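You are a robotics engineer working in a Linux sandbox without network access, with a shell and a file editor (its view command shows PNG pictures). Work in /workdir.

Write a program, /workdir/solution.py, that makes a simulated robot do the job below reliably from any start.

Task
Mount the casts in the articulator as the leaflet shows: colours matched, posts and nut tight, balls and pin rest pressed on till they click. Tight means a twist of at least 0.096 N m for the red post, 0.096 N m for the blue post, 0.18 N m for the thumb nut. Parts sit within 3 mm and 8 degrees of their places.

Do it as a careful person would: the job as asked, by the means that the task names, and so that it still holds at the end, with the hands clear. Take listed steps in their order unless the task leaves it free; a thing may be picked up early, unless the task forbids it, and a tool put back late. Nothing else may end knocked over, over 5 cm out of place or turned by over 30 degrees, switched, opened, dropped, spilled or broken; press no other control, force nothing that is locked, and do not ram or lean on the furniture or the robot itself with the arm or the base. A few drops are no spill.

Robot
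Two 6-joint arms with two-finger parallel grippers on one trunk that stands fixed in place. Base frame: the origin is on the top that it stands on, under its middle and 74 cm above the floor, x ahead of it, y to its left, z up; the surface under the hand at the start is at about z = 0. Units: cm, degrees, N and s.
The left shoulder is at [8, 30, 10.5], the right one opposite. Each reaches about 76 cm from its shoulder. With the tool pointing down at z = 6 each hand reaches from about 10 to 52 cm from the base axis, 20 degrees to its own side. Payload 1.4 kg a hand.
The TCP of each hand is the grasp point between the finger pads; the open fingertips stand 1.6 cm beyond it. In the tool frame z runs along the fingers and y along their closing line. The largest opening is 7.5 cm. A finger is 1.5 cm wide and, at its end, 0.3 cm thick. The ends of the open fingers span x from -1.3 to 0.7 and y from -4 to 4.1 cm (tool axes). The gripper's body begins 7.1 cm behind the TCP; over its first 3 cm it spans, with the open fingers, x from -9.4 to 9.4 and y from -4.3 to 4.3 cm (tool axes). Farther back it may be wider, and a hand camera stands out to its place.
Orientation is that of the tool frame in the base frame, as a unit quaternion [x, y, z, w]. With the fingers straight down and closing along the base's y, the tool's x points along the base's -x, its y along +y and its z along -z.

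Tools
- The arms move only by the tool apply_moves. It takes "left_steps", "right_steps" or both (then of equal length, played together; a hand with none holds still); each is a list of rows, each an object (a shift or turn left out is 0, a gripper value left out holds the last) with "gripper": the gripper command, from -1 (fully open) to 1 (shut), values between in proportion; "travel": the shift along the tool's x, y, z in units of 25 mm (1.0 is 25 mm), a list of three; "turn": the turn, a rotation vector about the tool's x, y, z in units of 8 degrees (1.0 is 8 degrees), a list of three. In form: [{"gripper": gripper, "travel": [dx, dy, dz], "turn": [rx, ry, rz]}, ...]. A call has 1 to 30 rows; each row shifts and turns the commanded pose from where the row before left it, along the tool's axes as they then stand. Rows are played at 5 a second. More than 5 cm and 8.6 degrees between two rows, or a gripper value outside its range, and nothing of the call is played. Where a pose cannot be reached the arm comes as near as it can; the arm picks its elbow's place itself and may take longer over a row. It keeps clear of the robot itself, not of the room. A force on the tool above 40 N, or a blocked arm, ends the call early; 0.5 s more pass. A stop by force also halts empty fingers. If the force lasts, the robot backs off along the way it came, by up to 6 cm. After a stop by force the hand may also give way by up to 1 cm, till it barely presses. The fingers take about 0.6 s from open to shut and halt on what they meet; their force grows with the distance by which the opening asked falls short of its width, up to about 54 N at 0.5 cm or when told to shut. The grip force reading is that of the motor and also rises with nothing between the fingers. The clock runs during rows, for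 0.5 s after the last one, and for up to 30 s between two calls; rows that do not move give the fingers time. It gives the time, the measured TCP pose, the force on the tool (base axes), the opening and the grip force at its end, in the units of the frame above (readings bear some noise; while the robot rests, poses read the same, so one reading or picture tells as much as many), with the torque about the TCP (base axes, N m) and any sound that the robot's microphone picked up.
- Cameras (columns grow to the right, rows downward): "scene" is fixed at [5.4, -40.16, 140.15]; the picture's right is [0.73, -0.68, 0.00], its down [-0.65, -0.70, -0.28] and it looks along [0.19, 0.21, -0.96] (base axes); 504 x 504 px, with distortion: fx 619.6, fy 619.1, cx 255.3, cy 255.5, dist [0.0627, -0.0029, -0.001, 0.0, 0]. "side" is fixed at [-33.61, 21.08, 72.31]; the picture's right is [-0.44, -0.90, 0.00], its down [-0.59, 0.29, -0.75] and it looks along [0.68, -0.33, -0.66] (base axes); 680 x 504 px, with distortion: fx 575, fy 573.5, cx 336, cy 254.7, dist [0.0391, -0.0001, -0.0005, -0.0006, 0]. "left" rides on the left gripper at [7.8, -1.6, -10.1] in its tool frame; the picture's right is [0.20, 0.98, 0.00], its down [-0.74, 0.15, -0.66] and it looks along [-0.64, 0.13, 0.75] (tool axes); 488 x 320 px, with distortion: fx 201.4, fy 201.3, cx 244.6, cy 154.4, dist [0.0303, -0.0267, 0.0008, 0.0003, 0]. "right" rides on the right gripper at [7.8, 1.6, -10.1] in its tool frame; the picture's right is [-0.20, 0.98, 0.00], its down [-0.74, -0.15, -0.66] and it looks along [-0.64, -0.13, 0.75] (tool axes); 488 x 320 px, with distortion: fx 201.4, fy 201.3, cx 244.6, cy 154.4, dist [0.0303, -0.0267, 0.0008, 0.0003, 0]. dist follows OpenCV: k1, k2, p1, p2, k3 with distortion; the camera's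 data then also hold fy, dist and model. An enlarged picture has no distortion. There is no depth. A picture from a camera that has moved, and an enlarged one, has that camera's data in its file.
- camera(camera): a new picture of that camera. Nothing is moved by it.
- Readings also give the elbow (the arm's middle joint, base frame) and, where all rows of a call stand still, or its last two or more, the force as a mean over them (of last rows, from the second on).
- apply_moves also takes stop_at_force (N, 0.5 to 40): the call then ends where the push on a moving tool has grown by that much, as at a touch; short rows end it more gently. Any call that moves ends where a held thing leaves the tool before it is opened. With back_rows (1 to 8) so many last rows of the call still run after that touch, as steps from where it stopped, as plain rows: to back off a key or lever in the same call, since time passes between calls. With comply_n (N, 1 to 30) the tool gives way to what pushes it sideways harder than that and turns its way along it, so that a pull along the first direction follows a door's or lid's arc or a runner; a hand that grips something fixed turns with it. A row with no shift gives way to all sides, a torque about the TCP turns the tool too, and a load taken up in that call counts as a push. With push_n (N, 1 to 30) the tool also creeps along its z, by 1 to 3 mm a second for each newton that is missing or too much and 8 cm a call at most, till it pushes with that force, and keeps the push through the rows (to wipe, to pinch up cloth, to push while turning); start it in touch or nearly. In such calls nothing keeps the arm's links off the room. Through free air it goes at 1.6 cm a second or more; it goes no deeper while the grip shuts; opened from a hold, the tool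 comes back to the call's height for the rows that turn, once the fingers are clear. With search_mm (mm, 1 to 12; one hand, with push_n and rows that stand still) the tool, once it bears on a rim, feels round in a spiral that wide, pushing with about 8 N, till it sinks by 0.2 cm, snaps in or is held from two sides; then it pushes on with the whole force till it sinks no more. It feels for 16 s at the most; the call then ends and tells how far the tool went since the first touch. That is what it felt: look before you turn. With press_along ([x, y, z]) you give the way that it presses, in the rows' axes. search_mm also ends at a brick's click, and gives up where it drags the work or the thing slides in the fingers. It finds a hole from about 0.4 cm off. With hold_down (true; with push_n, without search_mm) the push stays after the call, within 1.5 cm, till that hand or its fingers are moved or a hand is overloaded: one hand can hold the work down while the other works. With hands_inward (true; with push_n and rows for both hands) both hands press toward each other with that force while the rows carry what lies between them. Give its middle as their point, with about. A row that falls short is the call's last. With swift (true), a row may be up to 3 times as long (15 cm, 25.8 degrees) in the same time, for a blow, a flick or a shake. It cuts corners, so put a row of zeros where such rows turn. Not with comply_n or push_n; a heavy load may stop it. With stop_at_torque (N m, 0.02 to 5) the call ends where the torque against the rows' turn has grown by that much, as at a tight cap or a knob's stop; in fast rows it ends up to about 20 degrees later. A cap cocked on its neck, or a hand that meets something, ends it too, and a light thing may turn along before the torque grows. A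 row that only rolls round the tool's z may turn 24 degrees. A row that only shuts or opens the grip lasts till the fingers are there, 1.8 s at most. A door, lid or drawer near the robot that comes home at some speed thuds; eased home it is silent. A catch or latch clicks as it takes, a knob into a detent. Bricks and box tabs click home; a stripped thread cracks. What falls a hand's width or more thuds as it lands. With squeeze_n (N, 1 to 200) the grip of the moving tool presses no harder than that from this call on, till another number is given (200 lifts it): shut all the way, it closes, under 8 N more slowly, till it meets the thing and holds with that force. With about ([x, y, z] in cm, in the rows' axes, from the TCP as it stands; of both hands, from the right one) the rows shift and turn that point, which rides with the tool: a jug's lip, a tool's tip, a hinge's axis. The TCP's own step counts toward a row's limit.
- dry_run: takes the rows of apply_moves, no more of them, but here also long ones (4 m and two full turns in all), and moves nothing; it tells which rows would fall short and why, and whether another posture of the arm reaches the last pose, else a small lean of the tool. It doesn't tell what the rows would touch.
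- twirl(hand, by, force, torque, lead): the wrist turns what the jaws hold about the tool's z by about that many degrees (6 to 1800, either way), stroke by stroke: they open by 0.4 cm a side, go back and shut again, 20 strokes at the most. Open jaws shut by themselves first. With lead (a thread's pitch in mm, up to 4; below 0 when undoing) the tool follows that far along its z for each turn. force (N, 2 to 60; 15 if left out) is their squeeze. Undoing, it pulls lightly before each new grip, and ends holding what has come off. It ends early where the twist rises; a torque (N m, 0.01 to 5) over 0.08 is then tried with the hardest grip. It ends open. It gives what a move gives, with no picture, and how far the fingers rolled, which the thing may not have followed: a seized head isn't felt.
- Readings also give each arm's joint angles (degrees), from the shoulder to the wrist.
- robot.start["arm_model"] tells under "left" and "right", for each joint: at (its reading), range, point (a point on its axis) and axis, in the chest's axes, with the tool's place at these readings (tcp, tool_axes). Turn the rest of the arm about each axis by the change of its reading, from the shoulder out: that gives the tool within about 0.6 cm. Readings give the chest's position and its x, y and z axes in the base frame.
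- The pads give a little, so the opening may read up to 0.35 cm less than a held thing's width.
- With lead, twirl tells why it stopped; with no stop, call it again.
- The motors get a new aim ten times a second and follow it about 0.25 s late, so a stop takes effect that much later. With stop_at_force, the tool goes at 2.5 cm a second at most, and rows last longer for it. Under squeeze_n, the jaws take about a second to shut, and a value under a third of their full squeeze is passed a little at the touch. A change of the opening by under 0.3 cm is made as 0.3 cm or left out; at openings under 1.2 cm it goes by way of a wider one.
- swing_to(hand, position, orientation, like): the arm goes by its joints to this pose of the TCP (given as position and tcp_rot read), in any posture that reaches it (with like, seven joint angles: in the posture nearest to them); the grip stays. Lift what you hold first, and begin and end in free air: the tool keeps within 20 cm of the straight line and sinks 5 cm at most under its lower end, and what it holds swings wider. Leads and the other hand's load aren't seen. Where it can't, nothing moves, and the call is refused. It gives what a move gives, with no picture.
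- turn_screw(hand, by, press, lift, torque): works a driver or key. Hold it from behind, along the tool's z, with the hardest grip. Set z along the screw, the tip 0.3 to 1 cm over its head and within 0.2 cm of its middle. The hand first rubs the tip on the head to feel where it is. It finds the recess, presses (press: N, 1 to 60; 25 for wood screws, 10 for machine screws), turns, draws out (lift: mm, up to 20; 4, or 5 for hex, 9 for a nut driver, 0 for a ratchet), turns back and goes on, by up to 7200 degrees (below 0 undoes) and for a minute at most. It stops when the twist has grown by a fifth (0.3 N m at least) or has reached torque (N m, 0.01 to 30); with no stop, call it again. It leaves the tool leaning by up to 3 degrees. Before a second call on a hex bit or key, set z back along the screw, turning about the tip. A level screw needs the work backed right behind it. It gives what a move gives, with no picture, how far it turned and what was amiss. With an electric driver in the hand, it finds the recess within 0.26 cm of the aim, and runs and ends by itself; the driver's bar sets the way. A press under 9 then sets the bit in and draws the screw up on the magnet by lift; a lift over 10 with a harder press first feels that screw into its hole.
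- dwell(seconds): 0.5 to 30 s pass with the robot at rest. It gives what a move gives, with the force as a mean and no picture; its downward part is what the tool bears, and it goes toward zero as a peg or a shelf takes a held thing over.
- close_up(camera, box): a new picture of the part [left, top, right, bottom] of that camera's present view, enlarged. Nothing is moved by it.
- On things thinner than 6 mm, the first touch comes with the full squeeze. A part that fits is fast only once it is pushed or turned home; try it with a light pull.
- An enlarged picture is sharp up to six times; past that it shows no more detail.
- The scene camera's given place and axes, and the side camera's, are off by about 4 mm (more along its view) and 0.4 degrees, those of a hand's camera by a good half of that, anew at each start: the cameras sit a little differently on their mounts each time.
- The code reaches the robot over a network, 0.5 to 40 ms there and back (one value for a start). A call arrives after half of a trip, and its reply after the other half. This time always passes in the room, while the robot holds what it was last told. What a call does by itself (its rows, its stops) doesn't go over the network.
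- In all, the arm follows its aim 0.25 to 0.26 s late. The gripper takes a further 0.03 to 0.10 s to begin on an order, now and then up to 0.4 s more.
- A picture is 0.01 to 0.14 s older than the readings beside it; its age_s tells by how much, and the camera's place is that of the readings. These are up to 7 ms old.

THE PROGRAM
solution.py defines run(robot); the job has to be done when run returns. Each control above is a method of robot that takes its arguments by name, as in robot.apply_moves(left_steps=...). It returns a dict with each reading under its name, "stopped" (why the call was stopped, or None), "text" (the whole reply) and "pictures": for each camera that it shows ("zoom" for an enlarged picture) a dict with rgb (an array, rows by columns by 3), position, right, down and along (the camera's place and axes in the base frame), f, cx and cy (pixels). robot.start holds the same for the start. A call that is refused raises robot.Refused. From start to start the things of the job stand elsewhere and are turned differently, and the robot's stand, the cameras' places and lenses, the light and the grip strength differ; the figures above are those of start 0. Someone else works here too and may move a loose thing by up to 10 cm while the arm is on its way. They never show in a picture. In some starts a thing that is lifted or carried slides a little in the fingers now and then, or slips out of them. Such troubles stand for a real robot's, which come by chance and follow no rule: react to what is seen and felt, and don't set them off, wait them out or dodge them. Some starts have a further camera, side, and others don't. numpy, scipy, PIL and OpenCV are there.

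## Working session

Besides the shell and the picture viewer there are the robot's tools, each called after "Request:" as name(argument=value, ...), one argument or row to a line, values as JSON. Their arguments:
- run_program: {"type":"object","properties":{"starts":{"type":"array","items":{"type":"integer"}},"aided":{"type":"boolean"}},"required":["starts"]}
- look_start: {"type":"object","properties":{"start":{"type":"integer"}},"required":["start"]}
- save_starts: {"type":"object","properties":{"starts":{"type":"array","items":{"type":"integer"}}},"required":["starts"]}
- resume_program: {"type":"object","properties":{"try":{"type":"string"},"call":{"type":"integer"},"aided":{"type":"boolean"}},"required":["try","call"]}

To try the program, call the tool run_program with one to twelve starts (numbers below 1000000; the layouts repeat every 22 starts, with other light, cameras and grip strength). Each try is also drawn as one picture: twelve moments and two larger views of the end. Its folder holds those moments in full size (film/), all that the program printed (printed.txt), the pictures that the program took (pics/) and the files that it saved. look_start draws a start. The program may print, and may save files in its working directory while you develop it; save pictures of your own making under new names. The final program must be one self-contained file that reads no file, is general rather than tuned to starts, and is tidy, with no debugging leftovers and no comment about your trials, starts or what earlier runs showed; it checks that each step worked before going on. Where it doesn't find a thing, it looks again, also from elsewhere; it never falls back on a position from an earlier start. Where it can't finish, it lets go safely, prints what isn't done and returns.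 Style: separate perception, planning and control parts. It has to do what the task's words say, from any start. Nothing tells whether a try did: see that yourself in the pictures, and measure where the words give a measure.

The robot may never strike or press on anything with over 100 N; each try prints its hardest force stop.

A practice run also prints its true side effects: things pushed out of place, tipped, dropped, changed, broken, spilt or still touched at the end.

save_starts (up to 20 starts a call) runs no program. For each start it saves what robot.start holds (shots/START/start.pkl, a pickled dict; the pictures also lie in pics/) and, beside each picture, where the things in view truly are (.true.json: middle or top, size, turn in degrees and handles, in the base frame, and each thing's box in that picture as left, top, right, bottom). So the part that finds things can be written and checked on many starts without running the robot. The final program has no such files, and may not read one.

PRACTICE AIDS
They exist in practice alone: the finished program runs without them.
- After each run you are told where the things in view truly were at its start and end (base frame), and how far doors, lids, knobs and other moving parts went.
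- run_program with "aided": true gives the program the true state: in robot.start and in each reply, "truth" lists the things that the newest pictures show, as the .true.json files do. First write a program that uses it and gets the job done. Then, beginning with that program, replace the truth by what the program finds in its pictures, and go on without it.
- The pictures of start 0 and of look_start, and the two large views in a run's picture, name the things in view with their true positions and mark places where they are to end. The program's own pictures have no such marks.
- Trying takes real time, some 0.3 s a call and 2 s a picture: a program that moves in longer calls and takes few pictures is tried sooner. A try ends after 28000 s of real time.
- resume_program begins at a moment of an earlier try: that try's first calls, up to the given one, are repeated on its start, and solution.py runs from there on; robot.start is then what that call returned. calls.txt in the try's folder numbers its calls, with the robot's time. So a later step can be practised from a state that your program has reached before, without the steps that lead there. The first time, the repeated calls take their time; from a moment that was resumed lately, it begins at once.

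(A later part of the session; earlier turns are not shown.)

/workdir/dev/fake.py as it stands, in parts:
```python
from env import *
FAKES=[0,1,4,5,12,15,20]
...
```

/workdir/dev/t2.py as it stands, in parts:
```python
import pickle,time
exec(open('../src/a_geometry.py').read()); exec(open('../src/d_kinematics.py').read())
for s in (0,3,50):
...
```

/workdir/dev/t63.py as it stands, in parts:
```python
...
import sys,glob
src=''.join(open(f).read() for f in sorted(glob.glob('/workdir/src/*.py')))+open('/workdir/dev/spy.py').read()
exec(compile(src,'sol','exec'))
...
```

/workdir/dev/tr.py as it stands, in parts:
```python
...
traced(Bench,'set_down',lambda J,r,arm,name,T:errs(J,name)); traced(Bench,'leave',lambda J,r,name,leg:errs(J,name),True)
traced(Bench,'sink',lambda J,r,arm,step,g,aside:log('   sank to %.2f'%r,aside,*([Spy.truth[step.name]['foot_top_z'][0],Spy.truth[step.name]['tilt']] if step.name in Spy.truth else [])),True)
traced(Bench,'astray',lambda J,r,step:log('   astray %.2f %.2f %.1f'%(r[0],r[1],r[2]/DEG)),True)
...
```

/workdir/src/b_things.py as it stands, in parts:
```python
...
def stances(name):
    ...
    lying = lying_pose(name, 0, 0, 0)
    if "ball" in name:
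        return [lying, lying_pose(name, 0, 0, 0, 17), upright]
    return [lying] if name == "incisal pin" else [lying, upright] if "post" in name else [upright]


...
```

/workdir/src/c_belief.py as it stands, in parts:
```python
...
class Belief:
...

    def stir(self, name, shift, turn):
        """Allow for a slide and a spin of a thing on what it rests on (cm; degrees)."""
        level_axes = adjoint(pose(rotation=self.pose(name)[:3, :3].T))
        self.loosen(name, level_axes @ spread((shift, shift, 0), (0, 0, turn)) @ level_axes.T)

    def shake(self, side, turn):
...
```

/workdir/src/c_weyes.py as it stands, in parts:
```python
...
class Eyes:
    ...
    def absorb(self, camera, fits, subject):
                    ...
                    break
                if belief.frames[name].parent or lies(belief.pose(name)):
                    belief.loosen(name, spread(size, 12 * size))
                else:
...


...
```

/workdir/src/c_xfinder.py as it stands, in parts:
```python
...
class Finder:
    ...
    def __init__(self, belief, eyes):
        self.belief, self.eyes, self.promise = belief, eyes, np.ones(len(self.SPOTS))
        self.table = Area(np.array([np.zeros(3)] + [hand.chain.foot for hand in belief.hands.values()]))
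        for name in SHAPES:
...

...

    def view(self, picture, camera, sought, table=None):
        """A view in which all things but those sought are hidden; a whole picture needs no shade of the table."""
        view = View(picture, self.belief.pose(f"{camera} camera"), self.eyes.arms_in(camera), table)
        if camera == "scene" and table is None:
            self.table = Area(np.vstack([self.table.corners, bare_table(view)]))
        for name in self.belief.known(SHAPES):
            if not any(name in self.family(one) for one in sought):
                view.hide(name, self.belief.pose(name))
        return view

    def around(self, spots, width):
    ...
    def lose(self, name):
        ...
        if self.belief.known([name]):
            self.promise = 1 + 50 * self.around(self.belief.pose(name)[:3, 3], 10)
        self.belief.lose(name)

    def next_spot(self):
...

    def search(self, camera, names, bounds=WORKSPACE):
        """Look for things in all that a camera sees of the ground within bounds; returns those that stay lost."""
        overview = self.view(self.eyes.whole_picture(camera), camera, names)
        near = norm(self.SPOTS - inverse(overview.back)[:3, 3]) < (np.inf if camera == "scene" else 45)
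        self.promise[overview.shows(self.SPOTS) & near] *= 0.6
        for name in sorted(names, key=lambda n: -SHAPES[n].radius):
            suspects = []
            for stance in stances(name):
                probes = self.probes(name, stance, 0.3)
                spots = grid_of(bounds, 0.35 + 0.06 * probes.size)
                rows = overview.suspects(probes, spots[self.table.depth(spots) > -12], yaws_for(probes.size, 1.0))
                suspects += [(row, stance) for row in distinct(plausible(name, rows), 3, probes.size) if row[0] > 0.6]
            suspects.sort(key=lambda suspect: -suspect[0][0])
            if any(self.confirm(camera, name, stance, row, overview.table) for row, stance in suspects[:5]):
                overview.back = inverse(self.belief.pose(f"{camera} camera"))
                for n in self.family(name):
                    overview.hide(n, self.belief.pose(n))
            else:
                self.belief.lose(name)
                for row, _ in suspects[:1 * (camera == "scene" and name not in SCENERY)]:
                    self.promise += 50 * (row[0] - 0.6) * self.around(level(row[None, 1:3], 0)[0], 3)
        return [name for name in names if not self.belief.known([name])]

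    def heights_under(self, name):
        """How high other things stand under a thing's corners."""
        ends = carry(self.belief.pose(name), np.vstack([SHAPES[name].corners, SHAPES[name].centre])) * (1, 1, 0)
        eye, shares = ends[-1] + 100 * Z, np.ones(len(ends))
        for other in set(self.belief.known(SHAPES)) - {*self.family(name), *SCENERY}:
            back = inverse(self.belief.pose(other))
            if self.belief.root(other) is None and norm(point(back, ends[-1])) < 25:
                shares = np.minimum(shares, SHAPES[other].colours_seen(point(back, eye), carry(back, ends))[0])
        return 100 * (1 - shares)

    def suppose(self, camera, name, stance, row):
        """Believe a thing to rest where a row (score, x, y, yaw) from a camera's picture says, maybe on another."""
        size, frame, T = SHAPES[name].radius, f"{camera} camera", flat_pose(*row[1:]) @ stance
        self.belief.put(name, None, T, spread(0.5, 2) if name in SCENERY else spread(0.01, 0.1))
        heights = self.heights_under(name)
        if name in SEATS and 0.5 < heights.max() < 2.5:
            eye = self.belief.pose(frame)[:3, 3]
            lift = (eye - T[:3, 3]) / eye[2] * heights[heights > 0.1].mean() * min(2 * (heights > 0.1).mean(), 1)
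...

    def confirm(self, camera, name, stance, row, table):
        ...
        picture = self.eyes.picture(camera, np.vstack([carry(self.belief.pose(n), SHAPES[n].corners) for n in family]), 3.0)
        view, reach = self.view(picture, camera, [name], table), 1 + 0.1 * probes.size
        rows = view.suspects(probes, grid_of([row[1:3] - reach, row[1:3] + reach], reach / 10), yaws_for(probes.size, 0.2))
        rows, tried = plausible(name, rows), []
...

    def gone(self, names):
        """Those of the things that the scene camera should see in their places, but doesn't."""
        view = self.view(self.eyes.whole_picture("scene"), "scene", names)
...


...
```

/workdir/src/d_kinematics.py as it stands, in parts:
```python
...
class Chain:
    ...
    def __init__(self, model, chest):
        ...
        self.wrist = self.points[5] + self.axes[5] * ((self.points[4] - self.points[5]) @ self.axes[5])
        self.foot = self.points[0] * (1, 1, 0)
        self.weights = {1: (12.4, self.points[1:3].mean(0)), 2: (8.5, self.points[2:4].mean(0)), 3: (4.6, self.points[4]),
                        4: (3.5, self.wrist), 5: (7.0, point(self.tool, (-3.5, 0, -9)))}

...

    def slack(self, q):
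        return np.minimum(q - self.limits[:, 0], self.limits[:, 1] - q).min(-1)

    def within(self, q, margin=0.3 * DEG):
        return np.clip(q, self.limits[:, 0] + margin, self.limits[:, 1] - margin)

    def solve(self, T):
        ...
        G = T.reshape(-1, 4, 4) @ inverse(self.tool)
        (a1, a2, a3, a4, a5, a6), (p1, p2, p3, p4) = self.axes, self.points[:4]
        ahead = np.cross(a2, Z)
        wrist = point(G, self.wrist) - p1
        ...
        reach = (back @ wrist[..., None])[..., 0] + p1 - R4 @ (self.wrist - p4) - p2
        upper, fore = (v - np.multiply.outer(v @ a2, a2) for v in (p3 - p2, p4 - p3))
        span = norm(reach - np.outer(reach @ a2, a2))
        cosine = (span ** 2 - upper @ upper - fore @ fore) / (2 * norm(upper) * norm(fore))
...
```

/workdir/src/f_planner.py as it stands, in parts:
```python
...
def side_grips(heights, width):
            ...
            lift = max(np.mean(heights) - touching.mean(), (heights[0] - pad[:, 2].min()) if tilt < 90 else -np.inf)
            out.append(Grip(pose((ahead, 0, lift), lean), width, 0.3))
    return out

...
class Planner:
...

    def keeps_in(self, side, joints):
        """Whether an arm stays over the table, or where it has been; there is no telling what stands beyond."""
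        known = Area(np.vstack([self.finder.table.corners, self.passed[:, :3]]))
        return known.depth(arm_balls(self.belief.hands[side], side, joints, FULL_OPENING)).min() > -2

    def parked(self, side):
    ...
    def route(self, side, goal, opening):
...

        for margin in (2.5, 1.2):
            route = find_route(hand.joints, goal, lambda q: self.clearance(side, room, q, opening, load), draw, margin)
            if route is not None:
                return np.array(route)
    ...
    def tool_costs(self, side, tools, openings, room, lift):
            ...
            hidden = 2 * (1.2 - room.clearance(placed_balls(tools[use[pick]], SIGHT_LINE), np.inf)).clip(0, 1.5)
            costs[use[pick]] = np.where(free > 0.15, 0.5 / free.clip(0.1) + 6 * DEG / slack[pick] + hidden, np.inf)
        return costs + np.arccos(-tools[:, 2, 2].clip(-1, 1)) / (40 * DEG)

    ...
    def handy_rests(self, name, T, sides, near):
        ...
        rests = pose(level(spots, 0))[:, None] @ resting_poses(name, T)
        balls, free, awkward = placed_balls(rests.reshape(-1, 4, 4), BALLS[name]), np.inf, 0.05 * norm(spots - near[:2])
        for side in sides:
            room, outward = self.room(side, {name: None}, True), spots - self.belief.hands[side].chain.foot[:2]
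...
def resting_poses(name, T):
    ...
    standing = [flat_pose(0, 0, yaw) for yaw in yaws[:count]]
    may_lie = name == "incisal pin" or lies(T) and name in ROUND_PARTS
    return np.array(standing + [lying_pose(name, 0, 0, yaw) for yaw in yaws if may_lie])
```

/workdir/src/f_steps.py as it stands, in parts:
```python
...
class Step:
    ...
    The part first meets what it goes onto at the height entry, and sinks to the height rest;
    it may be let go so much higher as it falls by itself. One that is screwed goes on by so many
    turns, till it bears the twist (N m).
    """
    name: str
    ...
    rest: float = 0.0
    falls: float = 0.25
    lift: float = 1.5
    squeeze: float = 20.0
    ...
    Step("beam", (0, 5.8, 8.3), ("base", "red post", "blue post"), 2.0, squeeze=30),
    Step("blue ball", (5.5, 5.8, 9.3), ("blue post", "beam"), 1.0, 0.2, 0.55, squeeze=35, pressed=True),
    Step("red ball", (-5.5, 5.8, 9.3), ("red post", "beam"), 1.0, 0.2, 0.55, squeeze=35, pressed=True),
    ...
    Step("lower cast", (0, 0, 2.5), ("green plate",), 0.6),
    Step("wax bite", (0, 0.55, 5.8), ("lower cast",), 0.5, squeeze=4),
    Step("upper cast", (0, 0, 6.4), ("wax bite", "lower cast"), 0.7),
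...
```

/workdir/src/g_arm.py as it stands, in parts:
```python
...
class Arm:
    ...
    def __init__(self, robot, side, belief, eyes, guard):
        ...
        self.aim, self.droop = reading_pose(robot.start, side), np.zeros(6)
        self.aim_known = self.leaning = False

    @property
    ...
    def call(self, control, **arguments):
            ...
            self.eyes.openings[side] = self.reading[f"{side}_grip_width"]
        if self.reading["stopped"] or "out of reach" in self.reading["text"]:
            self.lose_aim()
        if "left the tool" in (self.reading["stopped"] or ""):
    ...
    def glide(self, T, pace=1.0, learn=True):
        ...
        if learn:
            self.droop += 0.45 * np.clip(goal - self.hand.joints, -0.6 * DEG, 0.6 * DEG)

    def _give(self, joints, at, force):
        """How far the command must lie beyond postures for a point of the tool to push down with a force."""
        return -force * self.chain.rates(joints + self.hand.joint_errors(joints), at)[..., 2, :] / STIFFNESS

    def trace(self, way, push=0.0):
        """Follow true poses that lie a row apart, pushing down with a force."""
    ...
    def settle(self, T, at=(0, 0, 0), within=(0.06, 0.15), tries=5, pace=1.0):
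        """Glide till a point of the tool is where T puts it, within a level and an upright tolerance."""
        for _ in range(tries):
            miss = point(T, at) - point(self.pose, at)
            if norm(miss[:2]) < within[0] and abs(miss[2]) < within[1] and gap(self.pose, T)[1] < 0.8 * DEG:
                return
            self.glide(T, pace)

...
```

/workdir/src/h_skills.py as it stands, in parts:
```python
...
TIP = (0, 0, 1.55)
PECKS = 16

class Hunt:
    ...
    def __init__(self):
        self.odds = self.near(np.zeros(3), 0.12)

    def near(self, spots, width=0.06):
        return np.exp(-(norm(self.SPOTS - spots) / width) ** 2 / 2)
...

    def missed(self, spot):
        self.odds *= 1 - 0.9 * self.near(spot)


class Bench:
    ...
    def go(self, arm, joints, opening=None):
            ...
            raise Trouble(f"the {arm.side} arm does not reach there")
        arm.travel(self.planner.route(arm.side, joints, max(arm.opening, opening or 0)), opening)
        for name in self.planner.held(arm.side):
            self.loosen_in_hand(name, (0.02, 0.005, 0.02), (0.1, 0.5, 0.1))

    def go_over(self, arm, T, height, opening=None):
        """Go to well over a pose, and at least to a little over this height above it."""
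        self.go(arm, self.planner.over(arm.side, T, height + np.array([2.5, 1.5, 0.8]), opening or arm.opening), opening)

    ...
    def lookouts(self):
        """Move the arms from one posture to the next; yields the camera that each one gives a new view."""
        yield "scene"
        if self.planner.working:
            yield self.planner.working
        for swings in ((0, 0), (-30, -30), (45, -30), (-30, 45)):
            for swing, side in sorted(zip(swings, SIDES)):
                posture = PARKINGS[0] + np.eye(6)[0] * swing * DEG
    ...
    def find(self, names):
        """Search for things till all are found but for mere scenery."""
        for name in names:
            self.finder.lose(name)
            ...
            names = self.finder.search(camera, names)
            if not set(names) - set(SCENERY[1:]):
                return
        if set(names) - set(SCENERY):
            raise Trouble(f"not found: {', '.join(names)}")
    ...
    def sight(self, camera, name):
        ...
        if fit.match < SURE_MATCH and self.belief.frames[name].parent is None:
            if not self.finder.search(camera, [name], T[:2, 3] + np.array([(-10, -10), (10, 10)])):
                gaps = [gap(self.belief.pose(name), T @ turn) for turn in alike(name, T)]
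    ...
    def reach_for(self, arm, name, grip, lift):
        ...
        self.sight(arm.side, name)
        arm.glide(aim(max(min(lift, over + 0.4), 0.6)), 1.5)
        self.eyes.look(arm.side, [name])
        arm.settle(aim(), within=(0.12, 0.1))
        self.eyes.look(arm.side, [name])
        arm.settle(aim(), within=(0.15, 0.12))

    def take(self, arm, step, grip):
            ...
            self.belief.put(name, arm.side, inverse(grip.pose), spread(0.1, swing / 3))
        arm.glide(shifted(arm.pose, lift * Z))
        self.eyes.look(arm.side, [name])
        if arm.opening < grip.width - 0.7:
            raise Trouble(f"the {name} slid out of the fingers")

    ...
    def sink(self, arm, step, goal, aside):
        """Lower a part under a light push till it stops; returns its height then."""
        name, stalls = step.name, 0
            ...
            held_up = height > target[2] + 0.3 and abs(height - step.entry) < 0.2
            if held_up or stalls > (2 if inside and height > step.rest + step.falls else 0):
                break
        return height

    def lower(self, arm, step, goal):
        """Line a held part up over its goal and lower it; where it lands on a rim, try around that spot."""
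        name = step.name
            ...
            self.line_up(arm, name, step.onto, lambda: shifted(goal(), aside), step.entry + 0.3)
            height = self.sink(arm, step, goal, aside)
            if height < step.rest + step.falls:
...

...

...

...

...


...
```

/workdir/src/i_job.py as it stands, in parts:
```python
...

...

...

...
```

```bash
cd /workdir && cp -r src src_045 && cat > /tmp/e1.py <<'EOF'
import sys; sys.path.insert(0,'/workdir/dev')
from sub import *
sub('src/d_kinematics.py',
'''        self.foot = self.points[0] * (1, 1, 0)
''','''        self.foot = self.points[0] * (1, 1, 0)
        self.upper, self.fore = (v - v @ self.axes[1] * self.axes[1] for v in np.diff(self.points[1:4], axis=0))
''',
'''    def slack(self, q):
        return np.minimum(q - self.limits[:, 0], self.limits[:, 1] - q).min(-1)
''','''    def slack(self, q):
        """How far the joints stay inside their range; each cm short of the full stretch counts as two degrees."""
        span = norm(self.upper + rot((q[..., 2, None] - self.rest[2]) * self.axes[2]) @ self.fore)
        stretch = 2 * DEG * (norm(self.upper) + norm(self.fore) - span)
        return np.minimum(np.minimum(q - self.limits[:, 0], self.limits[:, 1] - q).min(-1), stretch)
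''',
'''        (a1, a2, a3, a4, a5, a6), (p1, p2, p3, p4) = self.axes, self.points[:4]
''','''        (a1, a2, a3, a4, a5, a6), (p1, p2, _, p4), upper, fore = self.axes, self.points[:4], self.upper, self.fore
''',
'''        upper, fore = (v - np.multiply.outer(v @ a2, a2) for v in (p3 - p2, p4 - p3))
''','')

sub('src/g_arm.py',
'''        self.aim_known = self.leaning = False
''','''        self.aim_known = self.leaning = self.clicked = False
''',
'''        if self.reading["stopped"] or "out of reach" in self.reading["text"]:
''','''        self.clicked |= bool(re.search("snap|click", self.reading.get("heard") or ""))
        if self.reading["stopped"] or "out of reach" in self.reading["text"]:
''',
'''            self.droop += 0.45 * np.clip(goal - self.hand.joints, -0.6 * DEG, 0.6 * DEG)
''','''            self.droop += 0.45 * np.clip(goal - self.hand.joints, -0.6 * DEG, 0.6 * DEG)
            self.droop = self.droop.clip(-1.5 * DEG, 1.5 * DEG)

    def relax(self):
        """Stop pushing."""
        self.glide(self.pose, learn=False)
''',
'''        for _ in range(tries):
            miss = point(T, at) - point(self.pose, at)
            if norm(miss[:2]) < within[0] and abs(miss[2]) < within[1] and gap(self.pose, T)[1] < 0.8 * DEG:
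                return
''','''        droop = self.droop.copy()
        for attempt in range(tries):
            miss = point(T, at) - point(self.pose, at)
            if norm(miss[:2]) < within[0] and abs(miss[2]) < within[1] and gap(self.pose, T)[1] < 0.8 * DEG:
                return
            if attempt > 1 and norm(miss) > 0.7:
                self.droop = droop
                self.guard.touches.append(self.hand.joints)
                raise Touched(f"something holds the {self.side} hand back")
''')

sub('src/c_belief.py',
'''    def stir(self, name, shift, turn):
        """Allow for a slide and a spin of a thing on what it rests on (cm; degrees)."""
        level_axes = adjoint(pose(rotation=self.pose(name)[:3, :3].T))
        self.loosen(name, level_axes @ spread((shift, shift, 0), (0, 0, turn)) @ level_axes.T)
''','''    def _loosen_level(self, name, covariance):
        level_axes = adjoint(pose(rotation=self.pose(name)[:3, :3].T))
        self.loosen(name, level_axes @ covariance @ level_axes.T)

    def stir(self, name, shift, turn):
        """Allow for a slide and a spin of a thing on what it rests on (cm; degrees)."""
        self._loosen_level(name, spread((shift, shift, 0), (0, 0, turn)))

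    def sag(self, name, depth):
        """Allow for a held thing's slide under its own weight."""
        self._loosen_level(name, spread((0, 0, depth), 0))
''')

sub('src/c_weyes.py',
'''                if belief.frames[name].parent or lies(belief.pose(name)):
''','''                if belief.root(name):
                    belief.loosen(name, spread(size / 2, 12 * size))
                    belief.sag(name, 1.5 * size)
                elif belief.frames[name].parent or lies(belief.pose(name)):
''')

sub('src/b_things.py',
'''    if "ball" in name:
        return [lying, lying_pose(name, 0, 0, 0, 17), upright]
    return [lying] if name == "incisal pin" else [lying, upright] if "post" in name else [upright]
''','''    return [lying] if name == "incisal pin" else [lying, upright] if "post" in name or "ball" in name else [upright]
''')

sub('src/f_steps.py',
'''    it may be let go so much higher as it falls by itself. One that is screwed goes on by so many
    turns, till it bears the twist (N m).
''','''    it counts as on where it stops no more than leeway above that. A tight one takes a push (N).
    One that is screwed goes on by so many turns, till it bears the twist (N m).
''',
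'''    falls: float = 0.25
''','''    leeway: float = 0.35
    push: int = 0
''',
'1.0, 0.2, 0.55, squeeze=35','1.0, 0.2, 0.4, push=9, squeeze=35',
'("lower cast",), 0.5, squeeze=4','("lower cast",), 0.5, leeway=0.45, squeeze=4')

sub('src/f_planner.py',
'lift), lean), width, 0.3))','lift), lean), width, 0.3 if side > 0 else 0.8))',
'''    def keeps_in(self, side, joints):
        """Whether an arm stays over the table, or where it has been; there is no telling what stands beyond."""
        known = Area(np.vstack([self.finder.table.corners, self.passed[:, :3]]))
        return known.depth(arm_balls(self.belief.hands[side], side, joints, FULL_OPENING)).min() > -2
''','''    def overhang(self, side, joints):
        """How far an arm sticks out beyond the table and where it has been; there is no telling what stands there."""
        known = Area(np.vstack([self.finder.table.corners, self.passed[:, :3]]))
        return -known.depth(arm_balls(self.belief.hands[side], side, joints, FULL_OPENING)).min(-1)

    def keeps_in(self, side, joints):
        return self.overhang(side, joints) < 2
''',
'''        for margin in (2.5, 1.2):
            route = find_route(hand.joints, goal, lambda q: self.clearance(side, room, q, opening, load), draw, margin)
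''','''        def anywhere(joints):
            return self.clearance(side, room, joints, opening, load)

        def over_table(joints):
            return np.minimum(anywhere(joints), 2.5 + allowed - self.overhang(side, joints))

        allowed = max(self.overhang(side, np.array([hand.joints, goal])).max() + 0.5, 2)
        for clearance, margin in itertools.product((over_table, anywhere), (2.5, 1.2)):
            route = find_route(hand.joints, goal, clearance, draw, margin)
''',
'''            costs[use[pick]] = np.where(free > 0.15, 0.5 / free.clip(0.1) + 6 * DEG / slack[pick] + hidden, np.inf)
''','''            risk = 0.5 / free.clip(0.1) + 6 * DEG / slack[pick] + 0.6 * self.overhang(side, low).clip(0)
            costs[use[pick]] = np.where(free > 0.15, risk + hidden, np.inf)
''',
'''        balls, free, awkward = placed_balls(rests.reshape(-1, 4, 4), BALLS[name]), np.inf, 0.05 * norm(spots - near[:2])
''','''        balls, free = placed_balls(rests.reshape(-1, 4, 4), BALLS[name]), np.inf
        awkward = 0.05 * norm(spots - near[:2]) + 0.5 * self.finder.unexplained(level(spots, 0))
''',
'''    may_lie = name == "incisal pin" or lies(T) and name in ROUND_PARTS
''','''    may_lie = name == "incisal pin" or "ball" in name or lies(T) and name in ROUND_PARTS
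''')

sub('src/c_xfinder.py',
'''        self.belief, self.eyes, self.promise = belief, eyes, np.ones(len(self.SPOTS))
''','''        self.belief, self.eyes = belief, eyes
        self.promise, self.explained = np.ones(len(self.SPOTS)), np.zeros(len(self.SPOTS), bool)
''',
'''    def view(self, picture, camera, sought, table=None):
        """A view in which all things but those sought are hidden; a whole picture needs no shade of the table."""
        view = View(picture, self.belief.pose(f"{camera} camera"), self.eyes.arms_in(camera), table)
        if camera == "scene" and table is None:
            self.table = Area(np.vstack([self.table.corners, bare_table(view)]))
        for name in self.belief.known(SHAPES):
            if not any(name in self.family(one) for one in sought):
                view.hide(name, self.belief.pose(name))
        return view
''','''    def loose(self):
        """The things that ride on nothing, the largest first."""
        return sorted((n for n in SHAPES if self.belief.frames[n].parent is None), key=lambda n: -SHAPES[n].radius)

    def smaller(self, name):
        return self.loose()[self.loose().index(name) + 1:]

    def view(self, picture, camera, shown, table=None):
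        """A view in which all things but those shown are hidden; a whole picture needs no shade of the table."""
        view = View(picture, self.belief.pose(f"{camera} camera"), self.eyes.arms_in(camera), table)
        if camera == "scene" and table is None:
            self.table = Area(np.vstack([self.table.corners, bare_table(view)]))
        for name in self.belief.known(SHAPES):
            if not any(name in self.family(one) for one in shown):
                view.hide(name, self.belief.pose(name))
        return view
''',
'''            self.promise = 1 + 50 * self.around(self.belief.pose(name)[:3, 3], 10)
        self.belief.lose(name)
''','''            self.promise = self.promise.clip(1) + 50 * self.around(self.belief.pose(name)[:3, 3], 10)
        self.belief.lose(name)

    def unexplained(self, spots):
        """How much of the table around each spot has never been seen bare, or under a known thing."""
        return self.around(spots, 10) @ (~self.explained & (self.table.depth(self.SPOTS) > 2))
''')
between('src/c_xfinder.py','    def search(self, camera, names','    def suppose(','''    def search(self, camera, names, bounds=WORKSPACE):
        """Look for things in all that a camera sees of the ground within bounds; returns those that stay lost.

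        A piece of a thing can pass for a smaller one, so the larger ones have the first claim.
        """
        names = set(names)
        overview = self.view(self.eyes.whole_picture(camera), camera, self.loose())
        near = norm(self.SPOTS - inverse(overview.back)[:3, 3]) < (np.inf if camera == "scene" else 45)
        self.promise[overview.shows(self.SPOTS) & near] *= 0.6
        for name in self.loose():
            if name in names and self.seek(overview, camera, name, bounds):
                overview.back = inverse(self.belief.pose(f"{camera} camera"))
                mistaken = [n for n in self.belief.known(self.smaller(name)) if self.heights_under(n, [name]).all()]
                names.update(mistaken)
            for n in self.belief.known(self.family(name)):
                overview.hide(n, self.belief.pose(n))
        self.explained |= near & (overview.fitness(self.SPOTS, 0) > 0.6)
        return [name for name in self.loose() if name in names and not self.belief.known([name])]

    def seek(self, overview, camera, name, bounds):
        """Whether a thing is at one of the spots that look the most like it in a view."""
        suspects = []
        for stance in stances(name):
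            probes = self.probes(name, stance, 0.3)
            spots = grid_of(bounds, 0.35 + 0.06 * probes.size)
            rows = overview.suspects(probes, spots[self.table.depth(spots) > -12], yaws_for(probes.size, 1.0))
            suspects += [(row, stance) for row in distinct(plausible(name, rows), 3, probes.size) if row[0] > 0.6]
        suspects.sort(key=lambda suspect: -suspect[0][0])
        if any(self.confirm(camera, name, stance, row, overview.table) for row, stance in suspects[:5]):
            return True
        self.belief.lose(name)
        for row, _ in suspects[:1 * (camera == "scene" and name not in SCENERY)]:
            self.promise += 50 * (row[0] - 0.6) * self.around(level(row[None, 1:3], 0)[0], 3)
        return False

    def heights_under(self, name, others):
        """How high other things, with what rides on them, stand under the inner part of a thing."""
        shape = SHAPES[name]
        ends = carry(self.belief.pose(name), np.vstack([0.8 * shape.corners + 0.2 * shape.centre, shape.centre])) * (1, 1, 0)
        eye, shares = ends[-1] + 100 * Z, np.ones(len(ends))
        for other in self.belief.known(n for one in others if one not in SCENERY for n in self.family(one)):
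            back = inverse(self.belief.pose(other))
            if norm(point(back, ends[-1])) < 25:
                shares = np.minimum(shares, SHAPES[other].colours_seen(point(back, eye), carry(back, ends))[0])
        return 100 * (1 - shares)

''')
sub('src/c_xfinder.py',
'''        heights = self.heights_under(name)
''','''        heights = self.heights_under(name, set(self.loose()) - {name, *self.smaller(name)})
''',
'''mistaken = [n for n in self.belief.known(self.smaller(name)) if self.heights_under(n, [name]).all()]
                names.update(mistaken)
''','''names.update(n for n in self.belief.known(self.smaller(name))
                             if (self.heights_under(n, [name]) > 0.1).mean() > 0.4)
''',
'''        view, reach = self.view(picture, camera, [name], table), 1 + 0.1 * probes.size
''','''        view, reach = self.view(picture, camera, [name, *self.smaller(name)], table), 1 + 0.1 * probes.size
''',
'''    def gone(self, names):
''','''    def check_dip(self, camera, name):
        """A ball on its side mostly lies level, but may have dipped onto its head: believe what matches better."""
        T = self.belief.pose(name)
        picture = self.eyes.picture(camera, carry(T, SHAPES[name].corners), 1.2)

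        def suppose(dipped):
            lying = lying_pose(name, *point(T, SHAPES[name].centre)[:2], np.arctan2(T[1, 2], T[0, 2]), 17 * dipped)
            self.belief.put(name, None, lying @ flat_pose(0, 0, yaw_of(inverse(lying) @ T)), spread(0.01, 0.1))
            self.belief.stir(name, 0.25, 4)

        tried = []
        for dipped in (False, True):
            suppose(dipped)
            fits = self.eyes.fit(picture, camera, [name])
            tried.append((fits[name].match - 0.05 * dipped, fits))
        fits = max(tried, key=lambda t: t[0])[1]
        suppose((self.belief.pose(f"{camera} camera") @ fits[name].pose)[2, 2] < -np.sin(9 * DEG))
        self.eyes.absorb(camera, fits, name)

    def gone(self, names):
''')

sub('src/h_skills.py',
'PECKS = 16','PECKS = 10',
'self.odds = self.near(np.zeros(3), 0.12)','self.odds = self.near(np.zeros(3), 0.16)',
'def near(self, spots, width=0.06)','def near(self, spots, width=0.09)',
'''    def missed(self, spot):
        self.odds *= 1 - 0.9 * self.near(spot)
''','''    def missed(self, *spots):
        for spot in spots:
            self.odds *= 1 - 0.7 * self.near(spot)
''',
'''            yield "scene"
        for _ in range(LOOKOUTS):
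            with contextlib.suppress(Trouble):
                yield self.look_down_on(self.finder.next_spot(), 18)
''','''            yield "scene"
''',
'''        """Search for things till all are found but for mere scenery."""
''','''        """Search for things till all are found; no hand goes looking for low scenery."""
''',
'''            if not set(names) - set(SCENERY[1:]):
                return
        if set(names)''','''            if not names:
                return
        for _ in range(LOOKOUTS):
            if set(names) - set(SCENERY[1:]):
                with contextlib.suppress(Trouble):
                    names = self.finder.search(self.look_down_on(self.finder.next_spot(), 18), names)
        if set(names)''',
'''        arm.travel(self.planner.route(arm.side, joints, max(arm.opening, opening or 0)), opening)
        for name in self.planner.held(arm.side):
''','''        for name in self.planner.held(arm.side):
            self.belief.sag(name, 0.07)
        arm.travel(self.planner.route(arm.side, joints, max(arm.opening, opening or 0)), opening)
        for name in self.planner.held(arm.side):
            self.belief.sag(name, 0.07)
''',
'''        arm.glide(aim(max(min(lift, over + 0.4), 0.6)), 1.5)
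        self.eyes.look(arm.side, [name])
''','''        arm.glide(aim(max(min(lift, over + 0.4), 0.6)), 1.5)
        self.eyes.look(arm.side, [name])
        if "ball" in name and lies(self.belief.pose(name)):
            self.finder.check_dip(arm.side, name)
''',
'''        arm.glide(shifted(arm.pose, lift * Z))
        self.eyes.look(arm.side, [name])
''','''        arm.glide(shifted(arm.pose, lift * Z))
        self.belief.sag(name, 0.07)
        self.eyes.look(arm.side, [name])
''',
'''height > step.rest + step.falls else 0):
                break
        return height
''','''height > step.rest + step.leeway else 0):
                break
        return height

    def push_on(self, arm, step, goal, aside):
        """Push a part that has stopped, a little harder each time, till it is well on; returns whether it is on."""
        name = step.name
        stall = height = self.height(name, goal)
        T, foot = self.tool_for(name, shifted(goal(), aside + (stall - 0.1) * Z)), self.belief.frames[name].pose[:3, 3]
        for force in range(3, step.push + 1, 3):
            if height > step.rest + 0.25:
                arm.bear_down(T, foot, force)
                self.loosen_in_hand(name, 0.02, 0.5)
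                self.watch(arm, name, step.onto)
                height = self.height(name, goal)
        if height != stall:
            arm.relax()
        return height < max(step.rest + step.leeway, min(stall, step.entry + 0.2) - 0.35)
''',
'''            height = self.sink(arm, step, goal, aside)
            if height < step.rest + step.falls:
                return
            hunt.missed((self.belief.pose(name)[:3, 3] - goal()[:3, 3]) * (1, 1, 0))
            if abs(height - step.entry) < 0.3:
                self.correct_height(name, "base", step.entry - 0.05 - height)
            arm.glide(shifted(arm.pose, (step.entry + 0.4 - height) * Z), learn=False)
''','''            self.sink(arm, step, goal, aside)
            if self.push_on(arm, step, goal, aside):
                return
            hunt.missed(aside, (self.belief.pose(name)[:3, 3] - goal()[:3, 3]) * (1, 1, 0))
            arm.glide(shifted(arm.pose, (step.entry + 0.4 - self.height(name, goal)) * Z), learn=False)
''',
'''        self.correct_height(name, None, -self.height(name, lambda: T))

    def correct_height(self, name, support, by):
        """Take in that a held part, which bears on something, is so much higher than was believed."""
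        T, slope = self.belief.relative(name, support)[0], np.r_[self.belief.pose(name)[2, :3], 0, 0, 0]
        self.belief.absorb([(name, support, shifted(T, by * Z), np.outer(slope, slope) / 0.1 ** 2, np.zeros(6))])
''','''        landed = shifted(self.belief.pose(name), -self.height(name, lambda: T) * Z)
        upward = np.r_[landed[2, :3], 0, 0, 0]
        self.belief.absorb([(name, None, landed, np.outer(upward, upward) / 0.1 ** 2, np.zeros(6))])
''',
'''        name, arm = step.name, self.use(self.leg.side)
''','''        name, arm = step.name, self.use(self.leg.side)
        for one in self.arms.values():
            one.clicked = False
''',
'''    def press(self, step):
        """Press a part down with the fingertips, harder and harder till it clicks."""
        name = step.name
''','''    def click_on(self, step):
        if not any(arm.clicked for arm in self.arms.values()):
            self.press(step)
        self.belief.loosen(step.name, spread((0, 0, 0.3), 0))
        self.bed_in(step, 0)

    def press(self, step):
        """Press a part down with the fingertips, harder and harder till it clicks."""
        name = step.name
''',
'''                if arm.reading.get("heard"):
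                    break
        clicked = arm.reading.get("heard")
''','''                if arm.clicked:
                    break
''',
'''        if not clicked:
            raise Trouble(f"the {name} did not click")
        self.belief.loosen(name, spread((0, 0, 0.3), 0))
        self.bed_in(step, 0)
''','''        if not arm.clicked:
            raise Trouble(f"the {name} did not click")
''',
'''        bench.turned[self.name] += end - start
''','''        bench.turned[self.name] += end - start
        if push > 0:
            arm.relax()
''',
'''        """Lower a part under a light push till it stops; returns its height then."""''','''        """Lower a part under a light push till it stops."""''',
'''                break
        return height

    def push_on''','''                break

    def push_on''')
sub('src/i_job.py',
'ATTEMPTS = 7','ATTEMPTS = 10',
'bench.press(step)','bench.click_on(step)',
'''    def recover(self, step, trouble, regrip):''','''    def recover(self, step, trouble):''',
'if regrip or not bench.leg.last:','if not (isinstance(trouble, Unseen) and bench.leg.last):',
'self.recover(step, trouble, regrip=attempt % 2 == 0)','self.recover(step, trouble)',
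'self.recover(step, Trouble(), regrip=True)','self.recover(step, Trouble())',
'''        loose = [n for n in SHAPES if self.belief.frames[n].parent is None]
''','''        loose = self.bench.finder.loose()
''')
EOF
python3 /tmp/e1.py && cat dev/trf.py && cat dev/t13.py | head -40 && grep -n "falls" -r src dev/*.py | head
```

```text
def _tpos(name):
    t=Spy.truth.get(name); return None if t is None else np.array(t['centre'][:2])
_search=Finder.search; _confirm=Finder.confirm; _efit=Eyes.fit; NOTE=[]
def efit(s,pic,cam,names):
    f=_efit(s,pic,cam,names); fr=sys._getframe(1)
    if fr.f_code.co_name=='confirm': NOTE.append('row %.2f m%.2f l%.0f'%(fr.f_locals['row'][0],f[names[0]].match,f[names[0]].length))
    return f
Eyes.fit=efit
_sus=View.suspects
def sus(s,probes,spots,yaws):
    r=_sus(s,probes,spots,yaws); fr=sys._getframe(1)
    if fr.f_code.co_name=='confirm': NOTE.append('best %.2f'%(r[0,0] if len(r) else 0)+(str(s.by_colour(probes,r[0])) if len(r) else ''))
    elif fr.f_code.co_name=='search' and len(fr.f_locals['names'])<4:
        p=_tpos(fr.f_locals['name'])
        if p is not None:
            g=grid_of([p-1.5,p+1.5],.3); sc=max(s.score(probes,g,y).max() for y in yaws)
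            log('      at truth',fr.f_locals['name'],'shows %.2f score %.2f'%(s.shows(level(p[None],0)+probes.points).mean(),sc),'top',r[0] if len(r) else None)
    return r
View.suspects=sus
def confirm(s,camera,name,stance,row,table):
    NOTE.clear(); r=_confirm(s,camera,name,stance,row,table); p=_tpos(name); d=-1 if p is None else norm(row[1:3]-p)
    if r!=(d<3) and d>=0 or os.environ.get('ALL'): log('      confirm',camera,name,'%s off %.1f score %.2f'%('FALSE' if r else 'MISSED',d,row[0]),NOTE)
    return r
Finder.confirm=confirm
from fake import *
A=[]
_fit=Eyes.fit
def fit(s,pic,cam,names):
    f=_fit(s,pic,cam,names); fr=sys._getframe(1).f_locals; n=names[0]; row=fr['row']; tr=Spy.truth.get(n)
    T=s.belief.pose(cam+' camera')@f[n].pose; y=np.arctan2(T[1,2],T[0,2]) if lies(T) and n!='leaflet' else yaw_of(T)
    ok='?' if tr is None or n=='leaflet' else 'F' if norm(row[1:3]-tr['centre'][:2])>3 else 'T' if (abs(wrap((y-tr['yaw']*DEG)*(1+(n=='beam'))))<.3 and lies(T)==(tr['tilt']>45)) or (n in ROUND_PARTS and tr['tilt']<45) else 'y'
    A.append((n,ok,row[0],np.average([f[k].match for k in names],weights=[f[k].length+1e-6 for k in names]),fr['own'],L)); return f
Eyes.fit=fit
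for L in [int(a) for a in sys.argv[1:]] or FAKES:
    r=Fake(L); J=r.bench(); t=time.process_time()
    names=[n for n in SHAPES if n not in IN_BOARD]
    lost=J.finder.search('scene',names); row=[]
    for n in J.belief.known(SHAPES):
        if n not in Spy.truth or n=='leaflet': continue
        T=J.belief.pose(n); tr=Spy.truth[n]; d=point(T,SHAPES[n].centre)[:2]-tr['centre'][:2]
        if n=='base': d0=d
        dy=wrap((np.arctan2(T[1,2],T[0,2]) if lies(T) else yaw_of(T))-tr['yaw']*DEG)/DEG
        if n in ROUND_PARTS and not lies(T): dy=0
        if n=='beam': dy=(dy+90)%180-90
        if norm(d-d0)>.6 or abs(dy)>5: row.append(n+' %.1f,%.1f,%.0f'%(*d,dy))
    print(L,'lost',[(n,np.round(Spy.truth[n]['centre'][:2]).tolist() if n in Spy.truth else None) for n in lost],'%.0fs %d shots'%(time.process_time()-t,r.shots),'cam',step_of(inverse(J.eyes.lenses['scene'].read_pose)@J.belief.pose('scene camera'))/U6,'OFF',row,'gone',J.finder.gone([n for n in J.belief.known(SHAPES) if n not in IN_BOARD]),flush=True)
for n in SHAPES:
    rows=sorted([a for a in A if a[0]==n],key=lambda a:(a[1],-a[2]-a[3]))
    if rows: print('%12s'%n,' '.join(f'{a[1]}{a[2]*100:.0f}/{a[3]*100:.0f}/{a[4]*100:.0f}' for k,a in enumerate(rows) if a[1] in 'T?' or sum(b[1]==a[1] for b in rows[:k])<4))
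```

```bash
cd /workdir && cat > /tmp/e2.py <<'EOF'
import sys; sys.path.insert(0,'/workdir/dev')
from sub import *
sub('src/h_skills.py','            if not self.finder.search(camera, [name], T[:2, 3]','            if name not in self.finder.search(camera, [name], T[:2, 3]')
sub('dev/tr.py',"traced(Bench,'sink',lambda J,r,arm,step,g,aside:log('   sank to %.2f'%r,aside,","traced(Finder,'check_dip',lambda s,r,cam,n:log('   dip %.0f'%(np.arccos(s.belief.pose(n)[2,2])/DEG),Spy.truth.get(n,{}).get('tilt')),True)\ntraced(Bench,'push_on',lambda J,r,arm,step,g,aside:log('   sank to %.2f'%J.height(step.name,g),r,aside,")
sub('dev/trf.py',"co_name=='search' and len(fr.f_locals['names'])<4","co_name=='seek' and len(fr.f_back.f_locals['names'])<4")
EOF
python3 /tmp/e2.py; python3 build.py spy tr trf; python3 dev/lint.py | tail; cd dev; (timeout 560 python3 feas.py > /tmp/feas0.txt 2>&1 &) ; timeout 560 python3 t13.py 23 14 109 124 116 122 2>&1 | grep lost | cut -c1-260; sleep 100; cut -c1-200 /tmp/feas0.txt
```

```text
3293 lines
attr? close_up 885
attr? close_up 889
attr? equations 1196
attr? Refused 2273
attr? vertices 1196
long lines 39 of 3099
23 lost [('blue ball', [22.0, 43.0])] 54s 21 shots cam [-0.07  0.02  0.46 -0.07 -0.41  0.05] OFF ['lower cast 1.0,0.9,53'] gone []
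14 lost [] 43s 17 shots cam [ 0.06 -0.   -0.52  0.15 -0.27  0.11] OFF ['putty tub 0.1,0.3,0'] gone []
109 lost [('board', None), ('green plate', [22.0, 26.0])] 46s 16 shots cam [ 0.03  0.16  0.2  -0.25  0.3   0.02] OFF ['blue ball 0.7,0.2,18'] gone []
124 lost [('leaflet', None), ('wax bite', [23.0, -21.0])] 39s 19 shots cam [ 0.03  0.04 -0.28  0.22 -0.21  0.07] OFF [] gone []
116 lost [('board', None), ('green plate', [24.0, 34.0])] 36s 16 shots cam [ 0.04  0.1   0.5   0.18  0.02 -0.07] OFF [] gone []
122 lost [('pin rest', [41.0, 48.0])] 52s 19 shots cam [-0.05 -0.01  0.41 -0.26 -0.2   0.08] OFF [] gone []
0 [ 28. -14.] 133 bp:r2/r198 rp:r2/r198 b:r2 bb:l1(skew-10)+r5 rb:r5 gp:r4 pr:r4 lc:r7 wb:r7 uc:r3 op:r3 ua:l2+r4 ip:r4 tn:r5/r198 5s
1 [32. -1.] 96 bp:l2/l198 rp:l2/r198 b:l3 bb:l5 rb:r3+r5 gp:r4 pr:l4 lc:r7 wb:r12 uc:r3 op:r3 ua:l5 ip:l5 tn:r3/r156 5s
2 [35.  8.] -137 bp:l3/l198 rp:l3/l198 b:l6 bb:l5+r5 rb:l5 gp:l2+l4 pr:l5 lc:l8 wb:r2+l5 uc:l3 op:l3 ua:l4 ip:l4 tn:l4/l174 10s
3 [39. 12.] -14 bp:l3/l198 rp:l3/l198 b:l4 bb:l2(skew-10)+l6 rb:l6 gp:l2+l3 pr:l6 lc:l6 wb:r3+l4 uc:l4 op:l3 ua:l2+l5 ip:l4 tn:l3/l162 8s
4 [27. 24.] 176 bp:l2/l198 rp:l3/l198 b:l3 bb:l1(skew10)+l5 rb:r6 gp:l5 pr:l4 lc:l2+l5 wb:l4+l4 uc:l3 op:l2 ua:l1+l4 ip:l4 tn:l3/l198 9s
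5 [24. 12.] -169 bp:l2/l198 rp:l2/l198 b:l3 bb:l6 rb:r6 gp:r2+r4 pr:l4 lc:r5 wb:r4+l5 uc:l5 op:l3 ua:l3+l5 ip:r7 tn:l3/l198 7s
50 [35. 21.] -139 bp:l2/l198 rp:l3/l198 b:l3 bb:l6 rb:l4+l6 gp:l4 pr:l3 lc:l2+l7 wb:l6 uc:l2 op:l3 ua:l9 ip:l4 tn:l3/l198 6s
51 [ 31. -10.] 39 bp:r2/r198 rp:r2/r198 b:r3 bb:r4+l5 rb:r6 gp:r4 pr:l5 lc:r7 wb:r6 uc:r5 op:r3 ua:l4 ip:r4 tn:r4/r198 6s
8 [34.  8.] 111 bp:l3/l198 rp:l3/l198 b:l3 bb:l5 rb:r8 gp:l4 pr:l5 lc:l6 wb:l4+l4 uc:l3 op:l4 ua:l7+l4 ip:l4 tn:r4/l186 6s
9 [26. 24.] 158 SLIDE l2 bp:l2/l198 rp:l2/l198 b:l2 bb:l10 rb:r13 gp:r3+l4 pr:l5 lc:l6 wb:l6 uc:l3 op:l5 ua:l4+l5 ip:l4 tn:l3/l198 8s
10 [36. 11.] 145 bp:l2/l198 rp:l3/l198 b:l3 bb:l5 rb:l3+l5 gp:l4 pr:l3 lc:r5 wb:r3+l4 uc:l3 op:l3 ua:l8+r4 ip:l4 tn:l3/l186 11s
11 [35. 14.] 76 bp:l2/l198 rp:l2/l198 b:l3 bb:l5 rb:r5 gp:l5 pr:l3 lc:r2+l5 wb:l6 uc:l3 op:l3 ua:l4+l4 ip:l4 tn:r9!/l198 7s
12 [31.  8.] -96 bp:l2/l198 rp:l2/l198 b:l3 bb:l5 rb:l5 gp:r5 pr:l5 lc:r7 wb:r4 uc:r6 op:l3 ua:l4 ip:l4 tn:l4/l198 3s
13 [39. 17.] -93 bp:l3/l198 rp:l2/l198 b:l3 bb:l5 rb:r3+l5 gp:l2+l5 pr:l4 lc:l3+l7 wb:l7 uc:l3 op:l3 ua:l4 ip:l5 tn:l3/l192 7s
14 [30. 17.] -141 bp:l2/l198 rp:l2/l198 b:l3 bb:l9 rb:r5 gp:r2+l5 pr:l6 lc:l8 wb:r3+l5 uc:l3 op:l2 ua:l6 ip:l6 tn:l3/l198 7s
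15 [36. 14.] 122 bp:l3/l198 rp:l3/l198 b:l4 bb:l6+l5 rb:l6 gp:l2+l3 pr:l6 lc:l7 wb:l4 uc:l5 op:l6 ua:l3(skew-10)+l5 ip:l4 tn:l4/l198 6s
16 [19. -3.] 102 bp:l2/l180 rp:l2/l198 b:l3 bb:l6 rb:r5 gp:r4 pr:l3 lc:r2+r4 wb:r4 uc:r3 op:r3 ua:l7 ip:l4 tn:r3/r198 6s
17 [33. 18.] -78 bp:l2/l198 rp:l2/l198 b:l3 bb:l5 rb:l5 gp:l5 pr:l4 lc:l4+l7 wb:r2+l5 uc:r2+l3 op:l3 ua:l4 ip:l4 tn:l3/l198 10s
18 [ 22. -22.] 124 SLIDE r3 bp:r4/r198 rp:r3/r198 b:r7 bb:l6 rb:r3(P-30)+l8(P-30) gp:r4 pr:l6 lc:r3+r6 wb:r4 uc:r7+r4 op:r3 ua:l2+r7 ip:r6 tn:r3/r198 10s
19 [17.  7.] -73 bp:l2/l198 rp:l2/l198 b:l2 bb:l3+r5 rb:r5 gp:r5 pr:l4 lc:l2+l5 wb:r5 uc:r3 op:r3 ua:l4 ip:l4 tn:l4/l198 7s
20 [34.  9.] -59 bp:l3/l198 rp:l2/l198 b:l3 bb:l4+l6 rb:r2+l5 gp:l7 pr:l4 lc:l2+l5 wb:r1+l5 uc:l3 op:l4 ua:l5 ip:l4 tn:r4/l192 12s
21 [37.  8.] 20 bp:l2/l198 rp:l2/l198 b:l3 bb:l6 rb:r1(skew-20)+r6 gp:l5 pr:l5 lc:l6 wb:r2+r2+l4 uc:l3 op:l4 ua:l7 ip:l4 tn:l3/l162 8s
```

```bash
cd /workdir && cat dev/env.py | head; cat build.py; cd dev; (SEED=1 timeout 500 python3 feas.py > /tmp/feas1.txt 2>&1 &); sed 's#/src/#/src_045/#' env.py > env_old.py; sed 's/from env /from env_old /' fake.py > fake_old.py; sed 's/from fake /from fake_old /' t13.py > t13_old.py; timeout 300 python3 t13_old.py 23 109 116 2>&1 | grep lost | cut -c1-260; sleep 60; grep -i "!\|none\|fail" /tmp/feas1.txt | cut -c1-200; wc -l /tmp/feas1.txt
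```

```text
import sys,glob
src=''.join(open(f).read() for f in sorted(glob.glob('/workdir/src/*.py')))+open('/workdir/dev/spy.py').read()
exec(compile(src,'sol','exec'))
sys.path.insert(0,'/workdir/dev')
from rect import tile,out
"""build.py [dev file ...]: concatenates src (and dev tails) into solution.py"""
import glob,sys
text=''.join(open(f).read() for f in sorted(glob.glob('/workdir/src/*.py')))
for f in sys.argv[1:]: text+='\n\n'+open(f'/workdir/dev/{f}.py').read()
compile(text,'solution.py','exec')
open('/workdir/solution.py','w').write(text); print(len(text.splitlines()),'lines')
23 lost [('blue ball', [22.0, 43.0])] 56s 21 shots cam [-0.06 -0.01  0.47 -0.06 -0.4   0.06] OFF ['red ball 0.4,0.7,-8', 'lower cast 1.0,0.8,53'] gone []
109 lost [('board', None), ('green plate', [22.0, 26.0])] 49s 16 shots cam [ 0.03  0.1   0.26 -0.22  0.28 -0.  ] OFF ['red ball 0.5,0.4,6', 'blue ball 0.8,0.1,18'] gone []
116 lost [('board', None), ('green plate', [24.0, 34.0])] 41s 16 shots cam [ 0.    0.07  0.53  0.2   0.01 -0.09] OFF ['red ball -0.0,0.6,14', 'blue ball -0.2,0.6,-6'] gone []
21 [37.  8.] 20 bp:l2/l198 rp:l2/l198 b:l2 bb:l6 rb:l1+l6 gp:l4 pr:l5 lc:l6 wb:r2!+l4 uc:l3 op:l4 ua:l7 ip:l4 tn:l3/l198 5s
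22 /tmp/feas1.txt
```

```bash
cd /workdir && python3 build.py spy tr trf && python3 dev/lint.py | tail -3 && grep -c "push_on\|check_dip\|overhang" solution.py
```

```text
3293 lines
attr? Refused 2273
attr? vertices 1196
long lines 39 of 3099
11
```

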